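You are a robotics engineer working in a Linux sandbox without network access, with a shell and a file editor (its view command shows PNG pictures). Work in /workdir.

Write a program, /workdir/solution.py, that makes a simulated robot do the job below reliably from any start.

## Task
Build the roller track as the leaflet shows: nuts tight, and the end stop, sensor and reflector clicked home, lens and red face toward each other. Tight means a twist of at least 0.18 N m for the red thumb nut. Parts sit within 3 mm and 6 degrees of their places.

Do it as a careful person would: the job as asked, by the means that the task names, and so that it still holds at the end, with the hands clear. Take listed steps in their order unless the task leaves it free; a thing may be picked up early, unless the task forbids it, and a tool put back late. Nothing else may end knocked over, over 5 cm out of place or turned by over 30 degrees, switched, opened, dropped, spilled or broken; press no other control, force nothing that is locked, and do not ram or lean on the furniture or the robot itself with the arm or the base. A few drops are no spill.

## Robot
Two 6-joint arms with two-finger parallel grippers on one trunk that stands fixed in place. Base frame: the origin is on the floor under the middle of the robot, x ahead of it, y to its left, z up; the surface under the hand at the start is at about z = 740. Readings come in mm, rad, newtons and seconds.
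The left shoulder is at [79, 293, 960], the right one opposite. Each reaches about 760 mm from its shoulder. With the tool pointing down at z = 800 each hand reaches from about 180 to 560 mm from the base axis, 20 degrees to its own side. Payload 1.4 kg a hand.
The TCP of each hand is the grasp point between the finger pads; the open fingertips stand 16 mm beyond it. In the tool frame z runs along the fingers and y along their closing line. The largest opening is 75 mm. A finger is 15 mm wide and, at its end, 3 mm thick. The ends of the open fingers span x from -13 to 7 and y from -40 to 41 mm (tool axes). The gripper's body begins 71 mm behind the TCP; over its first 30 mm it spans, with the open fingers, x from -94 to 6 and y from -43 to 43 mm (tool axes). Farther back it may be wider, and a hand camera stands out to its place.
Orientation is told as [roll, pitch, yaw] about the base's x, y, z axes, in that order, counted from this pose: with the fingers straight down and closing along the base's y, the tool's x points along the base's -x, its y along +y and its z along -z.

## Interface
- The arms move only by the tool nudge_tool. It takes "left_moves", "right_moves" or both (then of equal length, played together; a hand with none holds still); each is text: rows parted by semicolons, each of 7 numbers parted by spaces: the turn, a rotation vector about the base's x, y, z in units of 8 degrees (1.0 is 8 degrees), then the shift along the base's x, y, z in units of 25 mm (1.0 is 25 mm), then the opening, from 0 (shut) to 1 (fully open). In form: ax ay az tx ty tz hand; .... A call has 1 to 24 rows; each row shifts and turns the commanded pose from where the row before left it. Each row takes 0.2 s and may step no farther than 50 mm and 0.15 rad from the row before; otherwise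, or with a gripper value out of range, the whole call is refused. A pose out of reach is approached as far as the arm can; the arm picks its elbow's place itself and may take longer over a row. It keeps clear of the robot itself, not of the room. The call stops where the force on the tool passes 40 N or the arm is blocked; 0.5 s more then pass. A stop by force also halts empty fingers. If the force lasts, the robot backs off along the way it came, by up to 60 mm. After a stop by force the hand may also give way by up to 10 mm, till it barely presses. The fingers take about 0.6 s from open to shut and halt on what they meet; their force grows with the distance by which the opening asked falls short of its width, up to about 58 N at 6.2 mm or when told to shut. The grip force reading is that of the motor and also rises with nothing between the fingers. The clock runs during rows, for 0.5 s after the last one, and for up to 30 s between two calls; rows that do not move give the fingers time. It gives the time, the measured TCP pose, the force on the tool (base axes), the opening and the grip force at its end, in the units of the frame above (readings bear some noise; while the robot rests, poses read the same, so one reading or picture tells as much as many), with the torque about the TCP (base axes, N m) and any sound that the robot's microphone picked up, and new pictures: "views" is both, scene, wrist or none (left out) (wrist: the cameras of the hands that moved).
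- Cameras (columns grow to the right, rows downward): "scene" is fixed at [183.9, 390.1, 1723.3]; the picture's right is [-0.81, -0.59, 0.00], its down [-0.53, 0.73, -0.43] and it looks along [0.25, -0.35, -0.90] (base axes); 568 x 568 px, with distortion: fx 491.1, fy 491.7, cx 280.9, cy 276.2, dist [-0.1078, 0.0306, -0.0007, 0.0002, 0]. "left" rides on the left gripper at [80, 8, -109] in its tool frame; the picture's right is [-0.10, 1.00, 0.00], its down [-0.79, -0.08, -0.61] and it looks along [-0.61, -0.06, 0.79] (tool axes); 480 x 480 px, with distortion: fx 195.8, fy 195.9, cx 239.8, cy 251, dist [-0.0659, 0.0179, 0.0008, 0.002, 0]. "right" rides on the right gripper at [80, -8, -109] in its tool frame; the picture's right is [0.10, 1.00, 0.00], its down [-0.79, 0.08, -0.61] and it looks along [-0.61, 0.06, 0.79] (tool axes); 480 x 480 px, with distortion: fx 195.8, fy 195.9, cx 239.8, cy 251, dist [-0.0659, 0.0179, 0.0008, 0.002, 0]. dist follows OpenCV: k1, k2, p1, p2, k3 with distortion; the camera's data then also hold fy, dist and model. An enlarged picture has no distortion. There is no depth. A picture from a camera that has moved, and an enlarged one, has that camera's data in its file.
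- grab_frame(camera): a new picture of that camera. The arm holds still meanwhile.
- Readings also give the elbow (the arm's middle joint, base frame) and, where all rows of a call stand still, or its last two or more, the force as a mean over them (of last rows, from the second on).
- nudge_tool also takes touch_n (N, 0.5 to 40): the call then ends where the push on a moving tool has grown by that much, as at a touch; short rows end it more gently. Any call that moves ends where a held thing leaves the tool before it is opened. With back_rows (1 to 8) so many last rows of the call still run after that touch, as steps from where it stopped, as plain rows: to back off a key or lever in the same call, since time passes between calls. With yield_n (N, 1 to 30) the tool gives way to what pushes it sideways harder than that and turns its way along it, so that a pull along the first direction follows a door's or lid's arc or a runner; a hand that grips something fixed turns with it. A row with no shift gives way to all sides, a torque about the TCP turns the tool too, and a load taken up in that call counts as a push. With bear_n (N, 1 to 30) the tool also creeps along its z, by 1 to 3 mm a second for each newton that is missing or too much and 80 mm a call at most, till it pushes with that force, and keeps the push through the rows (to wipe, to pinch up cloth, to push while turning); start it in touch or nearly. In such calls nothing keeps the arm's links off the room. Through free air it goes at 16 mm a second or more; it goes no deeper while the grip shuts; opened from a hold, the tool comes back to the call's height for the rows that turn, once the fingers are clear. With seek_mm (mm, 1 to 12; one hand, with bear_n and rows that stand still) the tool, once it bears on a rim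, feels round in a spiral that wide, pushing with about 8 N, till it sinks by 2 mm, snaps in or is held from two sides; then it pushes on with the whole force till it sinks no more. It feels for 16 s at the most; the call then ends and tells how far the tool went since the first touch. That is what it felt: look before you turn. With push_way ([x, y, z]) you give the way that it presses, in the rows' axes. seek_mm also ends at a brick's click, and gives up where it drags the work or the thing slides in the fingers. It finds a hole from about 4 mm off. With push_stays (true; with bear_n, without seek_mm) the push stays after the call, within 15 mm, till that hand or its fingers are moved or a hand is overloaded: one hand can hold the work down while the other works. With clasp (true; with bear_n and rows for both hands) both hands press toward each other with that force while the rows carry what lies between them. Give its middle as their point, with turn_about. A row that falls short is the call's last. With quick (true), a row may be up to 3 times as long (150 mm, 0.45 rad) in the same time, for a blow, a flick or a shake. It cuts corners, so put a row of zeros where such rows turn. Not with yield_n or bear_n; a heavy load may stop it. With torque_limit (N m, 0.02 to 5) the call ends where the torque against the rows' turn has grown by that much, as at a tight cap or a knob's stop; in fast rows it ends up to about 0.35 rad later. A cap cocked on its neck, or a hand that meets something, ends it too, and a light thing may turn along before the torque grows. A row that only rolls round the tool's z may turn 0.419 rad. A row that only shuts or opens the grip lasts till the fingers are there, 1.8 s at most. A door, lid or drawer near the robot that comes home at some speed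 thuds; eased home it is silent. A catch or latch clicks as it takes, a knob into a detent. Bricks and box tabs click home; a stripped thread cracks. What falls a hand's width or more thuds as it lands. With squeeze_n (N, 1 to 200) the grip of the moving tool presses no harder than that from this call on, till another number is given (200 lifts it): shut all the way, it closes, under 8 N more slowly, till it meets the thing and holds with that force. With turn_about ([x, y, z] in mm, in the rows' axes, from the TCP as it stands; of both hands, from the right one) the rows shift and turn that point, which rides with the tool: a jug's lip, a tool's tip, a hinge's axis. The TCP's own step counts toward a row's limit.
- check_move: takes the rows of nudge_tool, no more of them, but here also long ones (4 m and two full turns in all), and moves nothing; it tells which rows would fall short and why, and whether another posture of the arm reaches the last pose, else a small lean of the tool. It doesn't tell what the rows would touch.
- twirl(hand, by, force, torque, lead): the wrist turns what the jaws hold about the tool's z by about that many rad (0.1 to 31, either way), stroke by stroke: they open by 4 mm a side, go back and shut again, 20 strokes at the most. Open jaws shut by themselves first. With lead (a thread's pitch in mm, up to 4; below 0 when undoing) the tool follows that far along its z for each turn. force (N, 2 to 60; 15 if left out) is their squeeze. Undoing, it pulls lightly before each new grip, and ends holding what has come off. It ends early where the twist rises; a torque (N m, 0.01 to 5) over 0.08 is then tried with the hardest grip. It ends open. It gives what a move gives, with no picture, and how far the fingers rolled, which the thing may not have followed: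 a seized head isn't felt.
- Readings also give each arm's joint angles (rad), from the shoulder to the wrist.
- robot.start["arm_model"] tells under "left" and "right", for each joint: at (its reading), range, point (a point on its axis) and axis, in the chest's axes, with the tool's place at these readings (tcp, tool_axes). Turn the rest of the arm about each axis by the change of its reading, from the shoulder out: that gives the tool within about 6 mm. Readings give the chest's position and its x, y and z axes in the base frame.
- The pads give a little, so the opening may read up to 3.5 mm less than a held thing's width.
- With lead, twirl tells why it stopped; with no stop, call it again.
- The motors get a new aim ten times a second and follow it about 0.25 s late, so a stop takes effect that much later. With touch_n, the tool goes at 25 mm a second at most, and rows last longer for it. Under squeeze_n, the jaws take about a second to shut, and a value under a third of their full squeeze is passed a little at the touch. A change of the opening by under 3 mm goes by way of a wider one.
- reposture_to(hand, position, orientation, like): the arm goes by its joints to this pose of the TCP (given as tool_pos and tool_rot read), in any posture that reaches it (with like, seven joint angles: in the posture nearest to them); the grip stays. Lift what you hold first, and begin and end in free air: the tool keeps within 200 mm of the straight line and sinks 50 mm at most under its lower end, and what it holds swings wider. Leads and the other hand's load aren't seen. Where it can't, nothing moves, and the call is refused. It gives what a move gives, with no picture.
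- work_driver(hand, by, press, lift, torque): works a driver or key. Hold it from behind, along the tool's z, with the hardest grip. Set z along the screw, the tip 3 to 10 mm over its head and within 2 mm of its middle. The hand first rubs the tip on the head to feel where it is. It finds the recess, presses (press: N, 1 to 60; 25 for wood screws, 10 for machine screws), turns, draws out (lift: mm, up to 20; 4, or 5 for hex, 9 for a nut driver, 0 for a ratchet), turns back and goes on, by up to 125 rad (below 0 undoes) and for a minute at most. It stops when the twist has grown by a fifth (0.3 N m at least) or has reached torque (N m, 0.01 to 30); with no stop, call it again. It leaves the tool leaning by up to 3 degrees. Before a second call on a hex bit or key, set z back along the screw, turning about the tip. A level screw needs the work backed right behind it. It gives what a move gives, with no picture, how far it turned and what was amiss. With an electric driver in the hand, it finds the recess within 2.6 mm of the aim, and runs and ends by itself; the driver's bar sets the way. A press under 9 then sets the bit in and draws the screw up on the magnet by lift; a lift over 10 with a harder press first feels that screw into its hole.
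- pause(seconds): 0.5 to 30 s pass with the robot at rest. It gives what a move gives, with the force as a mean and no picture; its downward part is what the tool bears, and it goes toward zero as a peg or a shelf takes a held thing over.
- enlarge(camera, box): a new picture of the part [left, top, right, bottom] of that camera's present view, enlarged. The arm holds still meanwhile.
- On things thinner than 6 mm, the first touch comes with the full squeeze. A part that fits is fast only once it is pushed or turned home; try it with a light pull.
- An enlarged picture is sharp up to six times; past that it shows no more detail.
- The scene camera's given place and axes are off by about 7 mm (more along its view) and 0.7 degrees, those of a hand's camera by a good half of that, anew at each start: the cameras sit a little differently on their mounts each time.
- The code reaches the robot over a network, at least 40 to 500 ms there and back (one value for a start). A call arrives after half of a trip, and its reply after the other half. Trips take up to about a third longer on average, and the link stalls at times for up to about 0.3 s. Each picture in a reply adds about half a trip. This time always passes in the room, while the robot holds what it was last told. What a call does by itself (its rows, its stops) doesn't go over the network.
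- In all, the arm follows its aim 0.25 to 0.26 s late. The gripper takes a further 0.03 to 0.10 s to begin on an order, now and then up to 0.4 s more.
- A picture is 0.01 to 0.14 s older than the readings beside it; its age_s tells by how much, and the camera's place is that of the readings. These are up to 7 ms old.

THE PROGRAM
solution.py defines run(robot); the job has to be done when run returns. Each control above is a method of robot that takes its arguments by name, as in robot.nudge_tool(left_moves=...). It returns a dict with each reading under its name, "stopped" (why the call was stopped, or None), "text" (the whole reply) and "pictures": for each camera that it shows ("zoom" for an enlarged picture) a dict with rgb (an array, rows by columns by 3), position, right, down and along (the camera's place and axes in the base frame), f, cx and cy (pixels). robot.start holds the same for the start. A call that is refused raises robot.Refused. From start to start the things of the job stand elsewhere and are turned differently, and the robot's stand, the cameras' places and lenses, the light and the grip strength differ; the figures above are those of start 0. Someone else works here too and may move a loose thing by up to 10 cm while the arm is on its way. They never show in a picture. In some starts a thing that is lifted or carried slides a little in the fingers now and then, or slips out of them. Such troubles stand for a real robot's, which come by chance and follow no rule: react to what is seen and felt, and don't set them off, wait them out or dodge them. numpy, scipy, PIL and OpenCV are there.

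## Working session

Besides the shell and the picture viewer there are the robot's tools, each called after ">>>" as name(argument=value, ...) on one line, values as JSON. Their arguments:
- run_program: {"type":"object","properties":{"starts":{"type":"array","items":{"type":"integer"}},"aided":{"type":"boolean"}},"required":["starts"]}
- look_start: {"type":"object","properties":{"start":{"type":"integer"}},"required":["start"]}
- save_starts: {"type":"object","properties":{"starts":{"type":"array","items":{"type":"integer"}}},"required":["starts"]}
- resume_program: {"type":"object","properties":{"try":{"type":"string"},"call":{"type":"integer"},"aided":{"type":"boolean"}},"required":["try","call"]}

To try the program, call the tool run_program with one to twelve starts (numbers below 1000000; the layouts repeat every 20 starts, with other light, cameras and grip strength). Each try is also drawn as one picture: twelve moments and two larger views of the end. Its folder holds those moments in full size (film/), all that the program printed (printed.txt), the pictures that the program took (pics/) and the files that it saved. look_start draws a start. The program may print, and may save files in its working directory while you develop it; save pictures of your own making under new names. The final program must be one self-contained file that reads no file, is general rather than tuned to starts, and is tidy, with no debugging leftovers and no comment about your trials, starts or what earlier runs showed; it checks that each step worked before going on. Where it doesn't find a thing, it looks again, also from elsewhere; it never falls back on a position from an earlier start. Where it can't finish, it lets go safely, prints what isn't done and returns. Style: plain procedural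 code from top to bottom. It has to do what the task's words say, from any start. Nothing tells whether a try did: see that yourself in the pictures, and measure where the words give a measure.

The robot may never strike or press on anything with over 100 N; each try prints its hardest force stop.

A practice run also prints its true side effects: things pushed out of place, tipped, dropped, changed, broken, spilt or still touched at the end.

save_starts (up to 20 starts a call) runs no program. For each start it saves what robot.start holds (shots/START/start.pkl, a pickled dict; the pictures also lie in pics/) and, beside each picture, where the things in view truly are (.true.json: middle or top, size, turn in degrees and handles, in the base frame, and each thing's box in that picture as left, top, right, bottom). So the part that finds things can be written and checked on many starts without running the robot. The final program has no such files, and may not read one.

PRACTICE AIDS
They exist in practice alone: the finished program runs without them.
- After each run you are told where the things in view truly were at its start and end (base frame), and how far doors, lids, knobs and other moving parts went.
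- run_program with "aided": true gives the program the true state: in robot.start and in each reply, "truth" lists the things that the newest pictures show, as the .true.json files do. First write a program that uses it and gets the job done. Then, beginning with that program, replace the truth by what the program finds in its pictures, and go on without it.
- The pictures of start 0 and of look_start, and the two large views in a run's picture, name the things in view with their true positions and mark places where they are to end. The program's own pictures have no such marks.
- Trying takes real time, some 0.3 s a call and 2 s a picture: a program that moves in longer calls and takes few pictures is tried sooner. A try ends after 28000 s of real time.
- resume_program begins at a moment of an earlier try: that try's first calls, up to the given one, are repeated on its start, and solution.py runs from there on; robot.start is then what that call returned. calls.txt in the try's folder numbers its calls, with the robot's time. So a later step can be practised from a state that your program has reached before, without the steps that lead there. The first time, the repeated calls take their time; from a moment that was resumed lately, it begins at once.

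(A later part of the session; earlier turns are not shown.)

```bash
cd /workdir && cat src/i_handle.py src/j_bring.py
```

```text
# ---------------------------------------------------------------- taking up and setting down

WEIGHTS = {'rail': 1.6, 'steel': 2.0, 'orange': 0.5, 'strip': 0.6, 'nut': 0.1, 'sensor': 0.2, 'reflector': 0.2, 'stop': 0.3}


def look(hand, *names):
    """Measures things with a hand's camera.  Tells whether the last one is as expected (None if out of sight)."""
    view = snap(hand)
    return [measure(view, name) for name in names][-1]


def landmarks():
    return ['plate'] + [name for name in session['fitted'] if kind_of(name) in ('rail', 'strip')]


def check_place(hand, name):
    """Makes sure that a thing is where it was.  One that is in a stand need only look roughly right, and steel not even that."""
    stand, view, here = frames[name]['parent'], snap(hand), where(hand)
    stands = stand != 'table' and measure(view, stand)
    seen = measure(view, name, slacks=() if stands else (4, 10))
    if seen or stands and (seen is None or kind_of(name) == 'steel' or try_fit(view, name)['share'] > 0.35):
        return
    if find_again(name if stands or stand == 'table' else stand):
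        raise Trouble(f'the {name} had moved')
    travel(hand, here)


def make_out(name):
    """Finds which way the sensor's lens or the reflector's red face looks, if that is not known yet."""
    if name not in ('sensor', 'reflector') or name in session['faced'] or has_fallen(name):
        return
    hand, poses = viewpoints(apply(where(name), (0, 0, 66)), 3)
    turns, scores, loosely = np.arange(0, 360, 30), np.zeros(12), (2, 2, 1, 0.01, 0.01, 0.15)
    for pose in poses:
        travel(hand, pose)
        check_place(hand, name)
        view, start, parent = zoom(hand, name), frames[name]['pose'], frames[name]['parent']
        for k, turn in enumerate(turns):
            put(name, parent, start @ rot_z(turn), loosely)
            fit = try_fit(view, name)
            scores[k] += likeness(view, frames[name]['model'], fit['pose'], YELLOW if name == 'sensor' else RED) + 0.2 * fit['share']
        note('facing', name, scores)
        put(name, parent, start @ rot_z(turns[scores.argmax()]), loosely)
        measure(view, name)
        scores = np.roll(scores, -scores.argmax())
        if scores[0] > 0.12 + max(0.5, *scores[3:10]):
            break
    session['faced'].add(name)


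def fingertips(T):
    return apply(T, [(x, 0, 16) for x in (-5.3, 5.7)])


def carry(hand, name):
    """From now on the hand holds this thing, or none."""
    arms[hand].update(holds=name, weight=WEIGHTS[kind_of(name)] if name else 0.0, loaded=True)


def take_up(hand, name, grip):
    """Takes a thing up and measures how it sits in the fingers."""
    def goal(height):
        return out_of(where(name) @ grip['taken'], height)

    over = apply(where(name), frames[name]['model']['points'])[:, 2].max() + 5 - fingertips(goal(0))[:, 2].min()
    leeway = (grip['opening'] - grip['width']) / 2
    note('take', hand, name, {k: v for k, v in grip.items() if k not in ('taken', 'held')}, where(name)[:3, 3], strain(hand, goal(0)))
    travel(hand, raised(hand, goal(over), 35), grip['opening'])
    check_place(hand, name)
    slide(hand, goal(over))
    check_place(hand, name)
    settle(hand, goal(over), [(0, 0, 12)], max(0.9, leeway / 3))
    slide(hand, goal(0), 8)
    settle(hand, goal(0), [(0, 0, 12)], 1.5, upright=1, tries=3)
    note('miss', name, gap(inverse(goal(0)) @ where(hand), np.eye(4)))
    set_fingers({hand: 0}, squeeze_n=200)
    note('width', name, arms[hand]['width'])
    if abs(arms[hand]['width'] - grip['width'] + 0.7) > (2.4 if grip['final'] else 4.2):
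        set_fingers({hand: grip['opening']})
        slide(hand, raised(hand, goal(over), 20))
        frames[name]['model'] = None
        find_again(name)
        raise Trouble(f'the fingers missed the {name}')
    in_stand = frames[name]['parent'] != 'table'
    arms[hand].update(grip=grip, origin=(frames[name]['parent'], frames[name]['pose']))
    tie(name, hand)
    frames[name]['pose'] = inverse(grip['held']) @ grip['taken'] @ frames[name]['pose']
    confine(name, inverse(grip['held']), (1, 0, 1, 0, 1, 0))
    doubt(name, (0.4, 0.3, 0.4, 0.012, 0.015, 0.008))
    carry(hand, name)
    if in_stand:
        slide(hand, shift(0, 0, 14) @ where(hand), 5)
    slide(hand, raised(hand, where(hand), 25), 8)
    look_at_held(hand)


def look_at_held(hand, *others):
    """Measures other things and then the held thing, which may have slid."""
    name, view = arms[hand]['holds'], snap(hand)
    for thing in others:
        measure(view, thing)
    doubt(name, 0.15 * SLIDING)
    measure(view, name, slacks=() if kind_of(name) == 'steel' else (4, 10))    # reflections would mislead a wide search
    note('held', name, relative(name, hand))


def post_lookout(hand, pose, points):
    """Brings the other hand to where it can watch points of the held thing as that comes to this pose."""
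    lookout, tool, model = other(hand), tool_for(hand, pose), frames[arms[hand]['holds']]['model']
    taken = np.vstack([skeleton(hand, joints_for(hand, T)) for T in (tool, where(hand), raised(hand, tool, 60))]
                      + [apply(pose, model['points'][::40])])
    for goal in lookouts(hand, tool, arm_bodies(hand, joints_for(hand, tool)) + [(model, shift(0, 0, 4) @ pose)], apply(pose, points)):
        way = np.linspace(true_joints(lookout), joints_for(lookout, goal), 5)[1:]
        if min(distance_matrix(skeleton(lookout, q), taken).min() for q in way) > 145:
            note('lookout', lookout, goal[:3, 3], apply(goal, (80, 0, -109)) - apply(pose, points).mean(0))
            follow({lookout: route(lookout, goal)})
            look(lookout, *landmarks())
            return


def look_across(hand, name):
    """Measures a thing on the plate, enlarged, with the other hand's camera."""
    view = zoom(other(hand), name)
    return view and [measure(view, thing) for thing in landmarks() + [name]][-1]


def inspect(hand):
    """Measures the held thing against the plate with both hands' cameras."""
    look_at_held(hand, *landmarks())
    look_across(hand, arms[hand]['holds'])


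def tool_for(hand, pose, height=0):
    """The tool's pose that has the held thing so high over this pose."""
    return shift(0, 0, height) @ pose @ inverse(relative(arms[hand]['holds'], hand))


def let_go(hand, parent):
    name = arms[hand]['holds']
    carry(hand, None)
    relax([hand])
    tie(name, parent)
    set_fingers({hand: arms[hand]['grip']['loose']})
    doubt(name, (1, 1, 1, 0.01, 0.01, 0.01))
    clear = out_of(where(hand), 20)
    follow({hand: line(hand, where(hand), clear) + line(hand, clear, raised(hand, clear, 25))}, 10)


def check_lying(hand, name):
    """Measures a thing that the hand has just left; one that was not upright may now lie any way."""
    if has_fallen(name):
        frames[name]['model'] = None
    if has_fallen(name) or not look(hand, name):
        find_again(name)


def set_down(hand, pose):
    name = arms[hand]['holds']
    note('park', name, pose[:3, 3], yaw_of(pose), pose[2, :3])
    place = inverse(where('plate')) @ pose
    travel(hand, raised(hand, tool_for(hand, pose), 30))
    look_at_held(hand, *landmarks())
    if aloft(name, pose):
        line_up(hand, place, [(0, 0, 0)], 5, 1.8)
        pose = where('plate') @ place
    else:
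        slide(hand, tool_for(hand, pose, 5))
    for depth in (0, 6, 12):
        slide(hand, tool_for(hand, pose, -depth), 4, force=-2 * UP)
        note('landed', name, gap(where(name), pose))
        if where(name)[2, 3] > pose[2, 3] - depth - 4:
            break
    let_go(hand, 'table')
    lay(name, inverse(where('table')) @ pose)
    check_lying(hand, name)


def park(hand):
    """Sets down what a hand holds, wherever there is room."""
    plan = parking(arms[hand]['holds'], [(0, hand, arms[hand]['grip'])])
    if not plan:
        raise Trouble(f"there is no room for the {arms[hand]['holds']}")
    set_down(hand, plan[2])


def empty_hands():
    for hand in HANDS:
        if arms[hand]['holds']:
            park(hand)


def misses(name, place, points):
    """How far points of a thing are from where they belong, in the plate's axes."""
    return apply(relative(name, 'plate'), points) - apply(place, points)


def line_up(hand, place, points, height, tolerance):
    """Holds the thing so high over its place on the plate that the points are over theirs."""
    name = arms[hand]['holds']
    for _ in range(4):
        goal = tool_for(hand, where('plate') @ place, height)
        if np.linalg.norm(gap(goal, where(hand))[:3]) > 6:
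            slide(hand, goal)
        settle(hand, goal, apply(relative(name, hand), points), tolerance, tries=3)
        inspect(hand)
        miss = misses(name, place, points) - height * UP
        note('line', name, height, miss)
        if np.linalg.norm(miss * (1, 1, 0.3), axis=1).max() < 1.3 * tolerance:
            return


def drag(hand, name, tool, way, length):
    """Draws a thing a stroke nearer, with the shut fingertips or a held strip behind it, or the fingertips on top of it."""
    touch, stick = inverse(where(name)) @ tool, arms[hand]['holds']
    on_top = fingertips(tool)[:, 2].min() > apply(where(name), frames[name]['model']['points'])[:, 2].max()
    note('drag', hand, name, where(name)[:3, 3], way, length, np.degrees(np.arccos(-tool[2, 2])), strain(hand, tool))

    def goal(height):
        return shift(0, 0, height) @ where(name) @ touch

    travel(hand, raised(hand, goal(0), 45), 0)
    check_place(hand, name)
    slide(hand, goal(16))
    check_place(hand, name)
    settle(hand, goal(16), [(0, 0, 16)] + ([apply(inverse(tool), where(name)[:3, 3])] if stick else []), 1.8)
    force = -UP * (0.2 if stick else 5 if on_top else 0.5 + 2 * (tool[2, 2] > -0.75))
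    slide(hand, goal(0), 5, force)
    note('touch', name, gap(where(hand), goal(0)), arms[hand]['force'])
    slide(hand, shift(*length * way) @ goal(0), 7, force - 0.4 * force[2] * way)
    moved = (where(hand) - goal(0))[:3, 3] @ way - 5
    relax([hand])
    slide(hand, raised(hand, where(hand), 40))
    lay(name, shift(*moved * way) @ frames[name]['pose'])
    doubt(name, (5, 5, 0, 0, 0, 0.05))
    check_lying(hand, name)
    note('dragged', name, moved, where(name)[:3, 3], yaw_of(where(name)))


# ---------------------------------------------------------------- bringing things within reach

STUDS = [(x, y) for x in both(STUD_X) for y in (STUD_Y, -STUD_Y)]
STUD_REACH, PLATE_FARTHEST = 500.0, 445.0
EASY, HARD = 1.6, 3.8


def in_the_way(name, goal):
    """The things that a thing would meet on its way over the table to the pose goal."""
    before = room(frames[name]['model'], where(name), [name])
    return [thing for thing, distance in room(swept(name, goal), np.eye(4), [name]).items()
            if distance < min(14, before.get(thing, 1e3) - 1)]


def draw_nearer(name, endings, keep_out):
    """One step toward drawing a far strip or rail in: a stroke, or clearing its way.  Tells whether there was any."""
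    @lru_cache
    def far_enough(*way):
        return next((k for k in (20, 40, 60) if direct_plan(name, endings, shift(*(k - 8) * np.array(way)) @ where(name), EASY)), 80)

    for clearing, (hand, tool, way) in product((False, True), drag_plans(name)):
        enough = 20 if kind_of(name) == 'strip' and has_fallen(name) else far_enough(*way)
        for length in [k for k in range(enough, 19, -20) if strain(hand, shift(*k * way) @ tool) < np.inf]:
            obstacles = in_the_way(name, shift(*length * way) @ where(name))
            obstacles += [thing for k in (0, length / 2, length + 5) for thing in hindering(shift(*k * way) @ tool, name)]
            if not obstacles and (clearing or length >= min(enough, 40)):
                drag(hand, name, tool, way, length)
                return True
            if clearing and movable(obstacles):
                move_on(obstacles[0], (), [swept(name, shift(*200 * way) @ where(name)), *keep_out])
                return True
    return False


def move_on(name, endings, keep_out=()):
    """Brings a thing a step nearer to where one of the endings can take it up, and out of the spaces keep_out."""
    make_out(name)
    kind, fallen = kind_of(name), has_fallen(name)
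    grips = GRIPS[kind] + ODD_GRIPS[kind] * fallen
    beginnings = holds(name, [where(name)], grips, 'taken', 20, 2 + 2 * fallen)
    far = not beginnings or beginnings[0][0] > (EASY + 0.5 if kind == 'strip' else 7)
    far = far or kind == 'strip' and fallen and not aloft(name, where(name))
    if far and kind in ('strip', 'rail') and len(keep_out) < 4 and draw_nearer(name, endings or any_grip(final_grips(name)), keep_out):
        return
    plan = beginnings and parking(name, beginnings, endings, keep_out)
    if plan:
        hand, grip, spot = plan
        take_up(hand, name, grip)
        set_down(hand, spot)
        return
    in_front = blocking(name, grips) if len(keep_out) < 4 else []
    if not in_front:
        frames[name]['model'], session['lost'][name] = None, where(name)
        raise Trouble(f'there is no way to fetch the {name}')
    move_on(in_front[0], (), [swept(name, shift(-150, 0, 0) @ where(name), 40), *keep_out])


def fetch(name, endings):
    """Takes a thing up with one of the endings; returns the hand."""
    for _, hand, grip in endings:
        if arms[hand]['holds'] == name and np.allclose(grip['held'], arms[hand]['grip']['held']):
            return hand
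    empty_hands()
    for _ in range(12):
        make_out(name)
        plan = direct_plan(name, endings, where(name), EASY)
        if not plan and kind_of(name) == 'strip' and not has_fallen(name) and draw_nearer(name, endings, ()):
            continue
        plan = plan or direct_plan(name, endings, where(name), HARD)
        if plan:
            take_up(plan[0], name, plan[1])
            return plan[0]
        move_on(name, endings)
    raise Trouble(f'the {name} does not come within reach')


def rake(name, stick, plans):
    """Draws a nut that no hand reaches a stroke nearer with a loose strip."""
    hand = fetch(stick, [plan[:3] for plan in plans if not plan[5]])
    for _, side, grip, pose, stroke, met in rake_plans(name, stick):
        if side == hand and not met and np.allclose(grip['held'], arms[hand]['grip']['held']):
            drag(hand, name, tool_for(hand, pose), unit(stroke), np.linalg.norm(stroke))
            return


def gather_nuts():
    """Brings all nuts within reach, while a strip is still loose."""
    stick = next(strip for strip in things('strip') if strip not in session['fitted'])
    for _ in range(14):
        options = [(nut, plans) for nut in things('nut') if too_far(nut) for plans in [rake_plans(nut, stick)] if plans]
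        if not options:
            break
        nut, plans = min(options, key=lambda option: option[1][0][0])
        _, _, grip, pose, stroke, met = plans[0]
        if met:
            empty_hands()
            points = np.vstack([apply(pose, MODELS['strip']['points']), apply(pose @ grip['held'], gripper_model(16)['points'])])
            move_on(met[0], (), [space_over(np.vstack([points, points + stroke])), swept(nut, shift(-150, 0, 0) @ where(nut), 100)])
        else:
            rake(nut, stick, plans)
    empty_hands()


def plate_goal():
    """The first place on the plate's way toward the robot where the hands reach all of it."""
    for pull in range(0, 260, 5):
        goal = shift(-pull, 0, 0) @ where('plate')
        if goal[0, 3] < PLATE_FARTHEST and max(reach_to(apply(goal, (*stud, 0))) for stud in STUDS) < STUD_REACH:
            break
    return goal


def stud_grip(hand, poses):
    """The tool's pose in the plate's frame that best holds a near stud with the plate at these poses."""
    options = [make_grip((-SIDE[hand] * STUD_X, -STUD_Y, 48), 90, pitch, 6, 6) for pitch in range(0, 50, 5)]
    return options[np.minimum(hold_costs(hand, poses, options, 'taken'), 9).sum(0).argmin()]['taken']


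def draw_plate(goal):
    """Draws the plate over the table by its two near studs."""
    start = where('plate')
    way = unit((goal - start)[:3, 3] * (1, 1, 0))
    grips = {hand: stud_grip(hand, [start]) for hand in HANDS}
    for height in (70, 35, 0):
        follow({hand: route(hand, shift(0, 0, height) @ where('plate') @ grips[hand]) for hand in HANDS}, 36 if height > 50 else 12, 26)
        if not all([look(hand, 'plate') for hand in HANDS]):
            find_again('plate')
            raise Trouble('the plate had moved')
    set_fingers({hand: 0 for hand in HANDS}, squeeze_n=200)
    forces = {hand: 8.0 for hand in HANDS}
    for _ in range(12):
        now = where('plate')
        left = gap(goal, now) * (1, 1, 0, 0, 0, 1)
        note('plate', left, forces)
        if left[:3] @ way < 8:
            break
        aim = nudged(now, left * min(1, 40 / np.linalg.norm(left[:2])))
        held = {hand: relative(hand, 'plate') for hand in HANDS}
        goals = {hand: aim @ stud_grip(hand, [now, aim, shift(*70 * way) @ aim]) for hand in HANDS}
        follow({hand: line(hand, where(hand), goals[hand]) for hand in HANDS}, 6,
               pushes={hand: push_for(hand, forces[hand] * way) for hand in HANDS})
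        forces = {hand: np.clip(forces[hand] + 0.12 * (goals[hand] - where(hand))[:3, 3] @ way, 3, 22) for hand in HANDS}
        moved = np.mean([apply(where(hand), (0, 0, 6)) - apply(now @ held[hand], (0, 0, 6)) for hand in HANDS], axis=0)
        lay('plate', shift(*moved[:2]) @ frames['plate']['pose'])
        for hand in HANDS:
            look(hand, 'plate')
    relax(HANDS)
    set_fingers({hand: 26 for hand in HANDS})
    relax(HANDS)
    follow({hand: line(hand, where(hand), raised(hand, where(hand), 70)) for hand in HANDS}, 12)
    lay('plate', frames['plate']['pose'])
    doubt('plate', (0, 0, 0.4, 0, 0.004, 0))
    for hand in HANDS:
        look(hand, 'plate')


def bring_plate():
    goal = plate_goal()
    for _ in range(12):
        obstacles = [name for name in in_the_way('plate', goal) if name in LOOSE]
        if not obstacles:
            break
        move_on(obstacles[0], (), [swept('plate', goal)])
    if np.linalg.norm(gap(goal, where('plate'))[:2]) > 12:
        draw_plate(goal)
    if np.linalg.norm(gap(plate_goal(), where('plate'))[:2]) > 15:
        raise Trouble('the plate is still too far away')
```

```bash
cd /workdir && cat src/h_plan.py
```

```text
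# ---------------------------------------------------------------- planning grips and places

def clearance(model, points):
    """About the least distance from the points to a model; below zero inside it."""
    least = 1e3
    for solid in model['solids']:
        near = points[((points - solid['centre']) ** 2).sum(1) < (solid['reach'] + 45) ** 2]
        if len(near) and 'planes' in solid:
            least = min(least, (near @ solid['planes'][:, :3].T + solid['planes'][:, 3]).max(1).min())
        elif len(near):
            along = (near - solid['centre']) @ solid['axis']
            out = np.linalg.norm(near - solid['centre'] - along[:, None] * solid['axis'], axis=1)
            least = min(least, np.maximum(np.abs(along) - solid['half'], out - solid['radius']).min())
    return least


def room(model, T, but=()):
    """How near a model at the pose T comes to each thing round it."""
    points, gaps = apply(T, model['points'][::4]), {}
    for name in things():
        if name not in but:
            pose, shape = where(name), frames[name]['model']
            theirs = apply(pose, shape['points'][::4])
            if np.all(theirs.min(0) < points.max(0) + 45) and np.all(theirs.max(0) > points.min(0) - 45):
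                gaps[name] = min(clearance(shape, apply(inverse(pose), points)), clearance(model, apply(inverse(T), theirs)))
    return gaps


def hand_room(T, opening, but, lift=90):
    """How near the hand comes to each thing on its way down to the tool pose T; what tips easily counts as nearer."""
    model = gripper_model(opening)
    gaps = {'table': apply(T, model['points'])[:, 2].min() - where('table')[2, 3]}
    for height in np.arange(0, lift + 1, 30):
        for name, distance in room(model, out_of(T, height), but).items():
            gaps[name] = min(distance - 10 * (name in POSTS), gaps.get(name, 1e3))
    return gaps


def make_grip(point, turn, pitch, back, width, final=False, cost=0.0, spare=6):
    """A way to hold a thing at a point of it, which lies by back beyond the TCP."""
    pose = shift(*point) @ rot_z(turn) @ rot_y(-pitch) @ TOOL_DOWN @ shift(0, 0, -back)
    return {'taken': pose, 'held': pose, 'pitch': pitch, 'width': width, 'opening': width + 2 * spare,
            'loose': width + 2 * spare, 'final': final, 'cost': cost + (pitch / 50) ** 2}


def bar_grips(height, back, offset):
    """Across a rail or strip; the final ones leave a hole in sight of the hand's camera."""
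    grips = [make_grip((-offset * way, 0, height), 90 - 90 * way, pitch, back, 16, True) for way in (1, -1) for pitch in range(0, 41, 10)]
    return grips + [make_grip((x, 0, height), turn, pitch, back, 16, cost=0.5 + abs(x) / 40)
                    for x in (0, 30, -30, 60, -60) for turn in (0, 180) for pitch in (0, 15, 30, 40, 50)]


def tooth_grips(teeth, pitches, back=13, cost=1.0):
    """With the fingers in the notches on both sides of a rail's tooth."""
    return [make_grip((x, 0, 32), turn, pitch, back, 25.8, cost=cost + abs(x) / 40, spare=1.3)
            for x in teeth for turn in both(90) for pitch in pitches]


def rail_grips():
    """Rails that are too far to take across are fetched by a tooth, the farthest by its near half."""
    teeth = NOTCHES[1:] - 16
    return bar_grips(22, 6, 30) + tooth_grips(teeth, (*range(0, 61, 5), 63, 66)) + tooth_grips(teeth, (64, 67, 70), 18, 3)


def strip_grips():
    """A strip that is just too far is taken with the hand leaning a little; it turns flat to the pads."""
    grips = bar_grips(8, 12, 48)
    bases = [grip for grip in grips if grip['final'] and grip['pitch'] <= 20]
    bases += [make_grip((x, 0, 8), turn, pitch, 12, 16, cost=2) for x in (0, 90, -90) for turn in (0, 180) for pitch in (0, 15)]
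    for grip, lean in product(bases, (-13, -7, 7, 13)):
        held = shift(0, 0, abs(lean) / 9) @ grip['held']
        grips.append({**grip, 'held': held, 'taken': shift(0, 0, 8) @ rot_x(lean) @ shift(0, 0, -8) @ held, 'opening': 25,
                      'cost': grip['cost'] + abs(lean) / 4})
    return grips


def nut_grips():
    return [make_grip((0, 0, 9.5), turn, pitch, 11, 25.4, pitch <= 30) for turn in range(0, 360, 15) for pitch in (0, 15, 30, 40, 47, 52)]


def roller_grips():
    """A roller is round, so the hand may lean aside by more when it sets it down than when it takes it."""
    grips = [make_grip((0, 0, 0), turn, pitch, back, 18, True, (back - 7) / 3, 3.5)
             for turn in (0, 180) for pitch in (0, 10, 20, 30) for back in (7, 11)]
    return [{**grip, 'taken': rot_x(before) @ grip['held'], 'held': rot_x(after) @ grip['held'], 'loose': 22.5,
             'cost': grip['cost'] + (before / 25) ** 2 + (after / 30) ** 2}
            for grip in grips for before in (0, 15, -15) for after in range(-30, 31, 10)]


def post_grips(point, widths, skews=(0,)):
    """Round the head of a standing thing, whose widths across the ways of closing are given; it turns flat to the pads."""
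    grips = [make_grip(point, turn, pitch, 6, width, pitch <= 30, spare=7) for turn, width in widths.items()
             for pitch in (0, 10, 20, 30, 45, 55, 65, 72)]
    return [{**grip, 'taken': rot_z(skew) @ grip['held'], 'opening': grip['opening'] + abs(skew) / 4, 'cost': grip['cost'] + abs(skew) / 10}
            for grip in grips for skew in skews]


GRIPS = {'rail': rail_grips(), 'strip': strip_grips(), 'nut': nut_grips(), 'steel': roller_grips(), 'orange': roller_grips(),
         'sensor': post_grips((0, 0, 66), {0: 20, 180: 20, 90: 22.8, -90: 22.8}, (0, 15, -15, 30, -30)),
         'reflector': post_grips((0.5, 0, 68), {0: 22.8, 180: 22.8, 90: 10.7, -90: 10.7}),
         'stop': post_grips((0, 0, 48), {0: 8, 180: 8})}


def side_grips(middle, back, width, spare):
    """Across a rail or strip that lies on its side; middle is the height of its middle when upright."""
    grips = [make_grip((x, 0, 1), turn, pitch, back, width, cost=abs(x) / 40, spare=spare)
             for x in (16, -16, 48, -48) for turn in (0, 180) for pitch in (0, 15, 30, 40)]
    return [{**grip, 'taken': T @ grip['taken'], 'held': T @ grip['held']}
            for grip in grips for T in (shift(0, 0, middle) @ rot_x(roll) for roll in both(90))]


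def slant_grips(point, widths, pitches, backs):
    """From the side or from below, and only as deep as the table allows."""
    return [{**make_grip(point, turn, pitch, back, width), 'cost': back / 4 - 2}
            for turn, width in widths.items() for pitch in pitches for back in backs]


# For things that have fallen over: further grips, tilts from which they drop upright, and tilts halfway to upright.
SLANTS = [sign * pitch for sign in (1, -1) for pitch in (42, 50, 58, 66, 78, 90, 105)]
ODD_GRIPS = {'rail': tooth_grips((-48, -16, 16, 48), (-55, -50, -45, -40, -30, -15, 55, 60, 66), 14) + side_grips(17, 11, 34, 6),
             'strip': side_grips(6, 13, 12, 3), 'steel': [], 'orange': [],
             'nut': slant_grips((0, 0, 9), {90: 25.4, -90: 25.4}, range(-180, 180, 6), (11, 14.5)),
             'sensor': slant_grips((0, 0, 66), {0: 20, 180: 20, 90: 22.8, -90: 22.8}, SLANTS, (11,)),
             'reflector': slant_grips((0.5, 0, 68), {0: 22.8, 180: 22.8, 90: 10.7, -90: 10.7}, SLANTS, (11, 15.5)),
             'stop': slant_grips((0, 0, 46), {90: 50, -90: 50}, SLANTS, (11, 16.5)) + slant_grips((0, 0, 46), {0: 8, 180: 8}, SLANTS, (8,))}
ODD_GRIPS['rail'] += [{**grip, 'taken': T @ grip['taken'], 'held': T @ grip['held']}
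                      for grip in bar_grips(22, 6, 30) for T in [shift(0, 0, RAIL_HEIGHT) @ rot_x(180)] if not grip['final']]
ODD_GRIPS['nut'] += [{**grip, 'taken': rot_z(turn) @ grip['held']}
                     for grip in ODD_GRIPS['nut'] if 130 < abs(grip['pitch']) < 145 for turn in range(20, 180, 20)]
LEANING = {'rail': 12, 'strip': 38, 'nut': 20}
HALFWAY = {'rail': (90, 125), 'strip': (90,), 'nut': (98,), 'stop': (90,), 'sensor': (90,), 'reflector': (90,)}
RAKE_GRIPS = [make_grip((-100 * way, 0, 8), 90 - 90 * way, pitch, 12, 16) for way in (1, -1) for pitch in range(10, 51, 5)]


def hand_height(tools, opening):
    """How high the hand's lowest corner is over the table, at a tool pose or each of a stack."""
    corners = np.vstack([solid['corners'] for solid in gripper_model(opening)['solids']])
    return (tools[..., 2, :3] @ corners.T).min(-1) + tools[..., 2, 3] - where('table')[2, 3]


def hold_costs(hand, poses, grips, how, lift=25):
    """For each pose of a thing and each grip, how awkward it is to have the thing 'taken' or 'held' there and above."""
    tools = np.array(poses)[:, None] @ np.array([grip[how] for grip in grips])
    costs = np.maximum(strain(hand, tools), strain(hand, shift(0, 0, lift) @ tools)) + [grip['cost'] / 2 for grip in grips]
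    for k, grip in enumerate(grips):
        costs[hand_height(tools[:, k], grip['opening' if how == 'taken' else 'loose']) <= 0.5, k] = np.inf
    return costs


def holdable(name, pose, grip, how):
    return min(hand_room(pose @ grip[how], grip['opening' if how == 'taken' else 'loose'], [name]).values()) > 0.5


def holds(name, poses, grips, how, lift, most):
    """Ways to hold a thing at any of these poses, as (cost, hand, grip): the best first, and at most so many of a pitch."""
    options = []
    for hand in HANDS:
        costs = hold_costs(hand, poses, grips, how, lift)
        options += [(costs[:, k].min(), hand, grip, poses[costs[:, k].argmin()]) for k, grip in enumerate(grips)]
    found = []
    for cost, hand, grip, pose in sorted(options, key=lambda option: option[0]):
        alike = sum(option[1] == hand and option[2]['pitch'] == grip['pitch'] for option in found)
        if cost < np.inf and alike < most and holdable(name, pose, grip, how):
            found.append((cost, hand, grip))
    return found


def blocking(name, grips):
    """The loose things that are in the way of the best grip on a thing."""
    costs = np.min([hold_costs(hand, [where(name)], grips, 'taken')[0] for hand in HANDS], axis=0)
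    for k in np.argsort(costs)[:np.isfinite(costs).sum()]:
        met = [thing for thing, distance in hand_room(where(name) @ grips[k]['taken'], grips[k]['opening'], [name]).items() if distance <= 0.5]
        if met and movable(met):
            return met
    return []


def has_fallen(name):
    return kind_of(name) not in ROLLERS and bool(where(name)[2, 2] < 0.9)


def final_grips(name):
    return [grip for grip in GRIPS[kind_of(name)] if grip['final']]


def direct_plan(name, endings, pose, limit):
    """The hand and grip that take a thing from this pose straight to one of the endings, or None."""
    firsts = np.array([hold_costs(hand, [pose], [grip], 'taken')[0, 0] for _, hand, grip in endings])
    for k in np.argsort(firsts + [2 * ending[0] for ending in endings]):
        if firsts[k] < limit and holdable(name, pose, endings[k][2], 'taken'):
            return endings[k][1:]
    return None


def lowest_of(name, pose):
    return apply(pose, MODELS[kind_of(name)]['points'])[:, 2].min()


def aloft(name, pose):
    """Whether a thing at this pose is up on the plate or on what is built there."""
    return lowest_of(name, pose) > where('table')[2, 3] + 6


def on_plate(name):
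    return np.all(np.abs(apply(relative(name, 'plate'), frames[name]['model']['points'])[:, :2]) < (165, 103), axis=1).any()


def resting(name, tilts):
    """A thing's poses on the table with these tilts to either side; upright if there are none."""
    axes = (rot_x, rot_y) if name in ('sensor', 'reflector') else (rot_x,)
    poses = [axis(sign * tilt) for tilt in tilts for axis in axes for sign in (1, -1)] or [np.eye(4)]
    return [shift(0, 0, where('table')[2, 3] - lowest_of(name, pose) + 2 * (0.1 < abs(pose[2, 2]) < 0.99)) @ pose for pose in poses]


def spots(name, tilts):
    """Poses in which a thing might be set down: upright, or else with one of these tilts."""
    if kind_of(name) in ROLLERS:
        return np.array([pose @ rot_z(turn) for pose in free_notches(name, 'cradle') for turn in (0, 180)])
    turns, rests = range(0, 360, 15), resting(name, tilts)
    poses = [shift(x, y) @ T for T in [rot_z(turn) @ rest for turn in turns for rest in rests]
             for x in range(310, 680, 20) for y in range(-560, 561, 10 * len(rests) + 10)]
    if kind_of(name) == 'rail':
        poses += [where('plate') @ shift(-5, y, PLATE_TOP - where('table')[2, 3]) @ rot_z(turn) @ rest
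                  for y in (0, 15, -15, -30) for turn in (0, 180) for rest in rests]
    strips = [thing for thing in session['fitted'] if kind_of(thing) == 'strip']
    if kind_of(name) == 'nut' and len(strips) == 2 and not has_fallen(name):
        poses += [where(strip) @ shift(x, 0, STRIP_HEIGHT) @ rot_z(turn) for strip in strips for x in range(-80, 81, 20) for turn in turns]
    return np.array(poses)


def free_spot(name, pose, keep_out):
    """Whether a thing can lie at this pose, well clear of others and of the spaces keep_out."""
    model = frames[name]['model']
    if any(clearance(space, apply(pose, model['points'][::4])) < 30 for space in keep_out):
        return False
    if aloft(name, pose):
        return min(room(model, shift(0, 0, 20) @ pose, [name]).values(), default=1e3) > 12
    return on_the_table(apply(pose, model['points'][::4]), 20).all() and min(room(model, pose, [name]).values(), default=1e3) > 22


def best_spot(name, beginnings, endings, keep_out=(), tilts=()):
    """The hand, grip and spot to set a thing down with one of the beginnings, so that one of the endings, if any, can take it up."""
    poses, tested = spots(name, tilts), {}
    firsts, seconds = (np.array([cost + hold_costs(hand, poses, [grip], how)[:, 0] for cost, hand, grip in options] or [np.zeros(len(poses))])
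                       for options, how in ((beginnings, 'held'), (endings, 'taken')))
    totals = firsts.min(0) + seconds.min(0) + np.linalg.norm(poses[:, :3, 3] - where(name)[:3, 3], axis=1) / 400
    for k in np.argsort(totals)[:np.isfinite(totals).sum()]:
        key = (*poses[k, :3, 3], 0 if kind_of(name) == 'nut' else round(yaw_of(poses[k])) % 180, *poses[k, :2, 2].round(1))
        if key not in tested:
            tested[key] = free_spot(name, poses[k], keep_out)
        _, hand, grip = beginnings[firsts[:, k].argmin()]
        if tested[key] and holdable(name, poses[k], grip, 'held'):
            if not endings or holdable(name, poses[k], endings[seconds[:, k].argmin()][2], 'taken'):
                return hand, grip, poses[k]
    return None


def any_grip(grips):
    return [(0, hand, grip) for hand in HANDS for grip in grips]


def parking(name, beginnings, endings=(), keep_out=()):
    """A hand, grip and spot for a thing: where the endings can take it, or else upright anywhere, or else nearer to upright."""
    kind, anywhere = kind_of(name), any_grip(final_grips(name))
    plan = endings and best_spot(name, beginnings, endings, keep_out) or best_spot(name, beginnings, anywhere, keep_out)
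    if plan or not has_fallen(name):
        return plan
    leaning = [LEANING[kind]] if kind in LEANING else []
    samples = spots(name, leaning)[::7]
    righting = [(0, hand, grip) for _, hand, grip in any_grip(ODD_GRIPS[kind]) if np.array_equal(grip['taken'], grip['held'])
                and np.mean(hold_costs(hand, samples, [grip], 'held') < np.inf) > 0.005]
    return (leaning and best_spot(name, beginnings, (), keep_out, leaning)
            or best_spot(name, beginnings, righting, keep_out, HALFWAY[kind][:1])
            or where(name)[2, 2] < -0.5 and best_spot(name, beginnings, (), keep_out, HALFWAY[kind][-1:]))


def lookouts(hand, tool, bodies, targets):
    """Poses of the other hand from which its camera sees the targets across the view of this hand's camera, the best first."""
    eyes, poses = camera_poses(other(hand), targets.mean(0), (22, 28, 34, 42, 50, 62), (280, 330, 380, 440))
    scores = 0
    for target in targets:
        shown = [cast_rays(unit(eyes - point), [(model, shift(*-point) @ T) for model, T in bodies])[3] < 0
                 for point in target + np.array([(0, 0, -8), (0, 0, -4), (15, 0, 0), (-15, 0, 0), (0, 15, 0), (0, -15, 0)])]
        across = np.linalg.norm(np.cross(unit(eyes - target), unit(apply(tool, (80, 0, -109)) - target)), axis=1)
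        scores = scores + np.sqrt(np.mean(shown, axis=0) * 300 / np.linalg.norm(eyes - target, axis=1)) * across / len(targets)
    return poses[np.argsort(0.08 * strain(other(hand), poses) - scores)]


def space_over(points, margin=0):
    """A model, in the base frame, of the space over the outline of these points."""
    model, outline = new_model(), points[ConvexHull(points[:, :2]).vertices, :2]
    outline += margin * unit(outline - outline.mean(0))
    add_hull(model, [(x, y, TABLE + z) for x, y in outline for z in (-20, 100)], GREY)
    return {**model, 'points': points}


def swept(name, goal, margin=0):
    """The space that a thing passes through as it slides to the pose goal."""
    return space_over(np.vstack([apply(T, frames[name]['model']['points']) for T in (where(name), goal)]), margin)


def movable(names):
    return all(name in LOOSE + POSTS and name not in session['fitted'] for name in names)


def hindering(tool, name):
    """What shut fingertips at a thing would meet besides it."""
    return [thing for thing, distance in hand_room(tool, 0, [name], 30).items() if distance < (0.5 if thing == 'table' else 4)]


def drag_plans(name):
    """Ways to draw a far strip or rail nearer with shut fingertips, the best first, as (hand, tool pose, way).

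    It is hooked from behind; an upright rail is pressed on its top, and has to go aslant lest it tips.
    A strip on its side is pressed on its top so that it does tip."""
    pose, plans = where(name), []
    points = apply(pose, frames[name]['model']['points'])
    middle = (points.min(0) + points.max(0)) / 2
    for hand in HANDS:
        inward, across = toward_shoulder(hand, pose), unit(np.cross(UP, pose[:3, 0]))
        across *= np.sign(across @ inward)
        ways, back, tip = [across], across, middle - (np.ptp(points @ across) / 2 + 5) * across
        if kind_of(name) == 'rail' and not has_fallen(name):
            ways, back, tip = [unit(across + 1.7 * sign * pose[:3, 0]) for sign in (1, -1)], inward, apply(pose, (12, 0, RAIL_HEIGHT + 2)) - 4 * across
        if kind_of(name) == 'strip' and has_fallen(name):
            tip = np.r_[middle[:2], points[:, 2].max() + 2]
        for roll in both(90):
            tools = [tool_pose(tip, np.degrees(np.arctan2(-back[1], -back[0])), pitch, roll) @ shift(0, 0, -16) for pitch in range(8, 72, 3)]
            costs = strain(hand, np.array(tools)) + (np.arange(8, 72, 3) / 50) ** 2
            usable = [k for k in np.nonzero(costs < np.inf)[0][:7] if movable(hindering(tools[k], name))]
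            for k in {*usable[:1], *sorted(usable, key=lambda k: costs[k])[:1]}:
                plans += [(costs[k] - 2 * way @ inward, hand, tools[k], way) for way in ways]
    return [plan[1:] for plan in sorted(plans, key=lambda plan: plan[0])]


def too_far(nut):
    return not has_fallen(nut) and min(hold_costs(hand, [where(nut)], GRIPS['nut'], 'taken').min() for hand in HANDS) > 2.3


def rake_plans(name, stick):
    """Ways to draw a far nut nearer with the end of a strip, the best first.

    Each is a cost, a hand, its grip, the strip's pose, the stroke, and the things that are in the way."""
    plans, found = [], []
    for hand, heading, side, grip, length in product(HANDS, range(0, 360, 6), (1, -1), RAKE_GRIPS, (45, 80)):
        far_end = -np.sign(grip['held'][0, 3])
        pose = shift(*where(name)[:3, 3]) @ rot_z(heading) @ shift(-108 * far_end, -27 * side, 3)
        stroke = length * side * pose[:3, 1]
        gain = stroke @ toward_shoulder(hand, where(name))
        if gain > 0.45 * length and reach_of(hand, (pose @ grip['held'])[:3, 3]) < 700:
            cost = hold_costs(hand, [pose, shift(*stroke) @ pose], [grip], 'held').max()
            plans += [(cost - gain / 20, hand, grip, pose, stroke)] * bool(cost < np.inf)
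    for cost, hand, grip, pose, stroke in sorted(plans, key=lambda plan: plan[0]):
        gaps = [room(MODELS['strip'], shift(*k * stroke) @ pose, [name, stick]) for k in (0, 0.5, 1)]
        gaps += [hand_room(shift(*k * stroke) @ pose @ grip['held'], 16, [stick], 0) for k in (0, 1)]
        gaps += [{thing: distance - 15 for thing, distance in room(MODELS['nut'], shift(*stroke) @ where(name), [name, stick]).items()}]
        met = sorted({thing for near in gaps for thing, distance in near.items() if distance < 5 and thing != 'table'})
        if movable(met) and not any(kind_of(thing) == 'nut' and too_far(thing) for thing in met):
            found.append((cost + 5 * len(met), hand, grip, pose, stroke, met))
    return sorted(found, key=lambda plan: plan[0])
```

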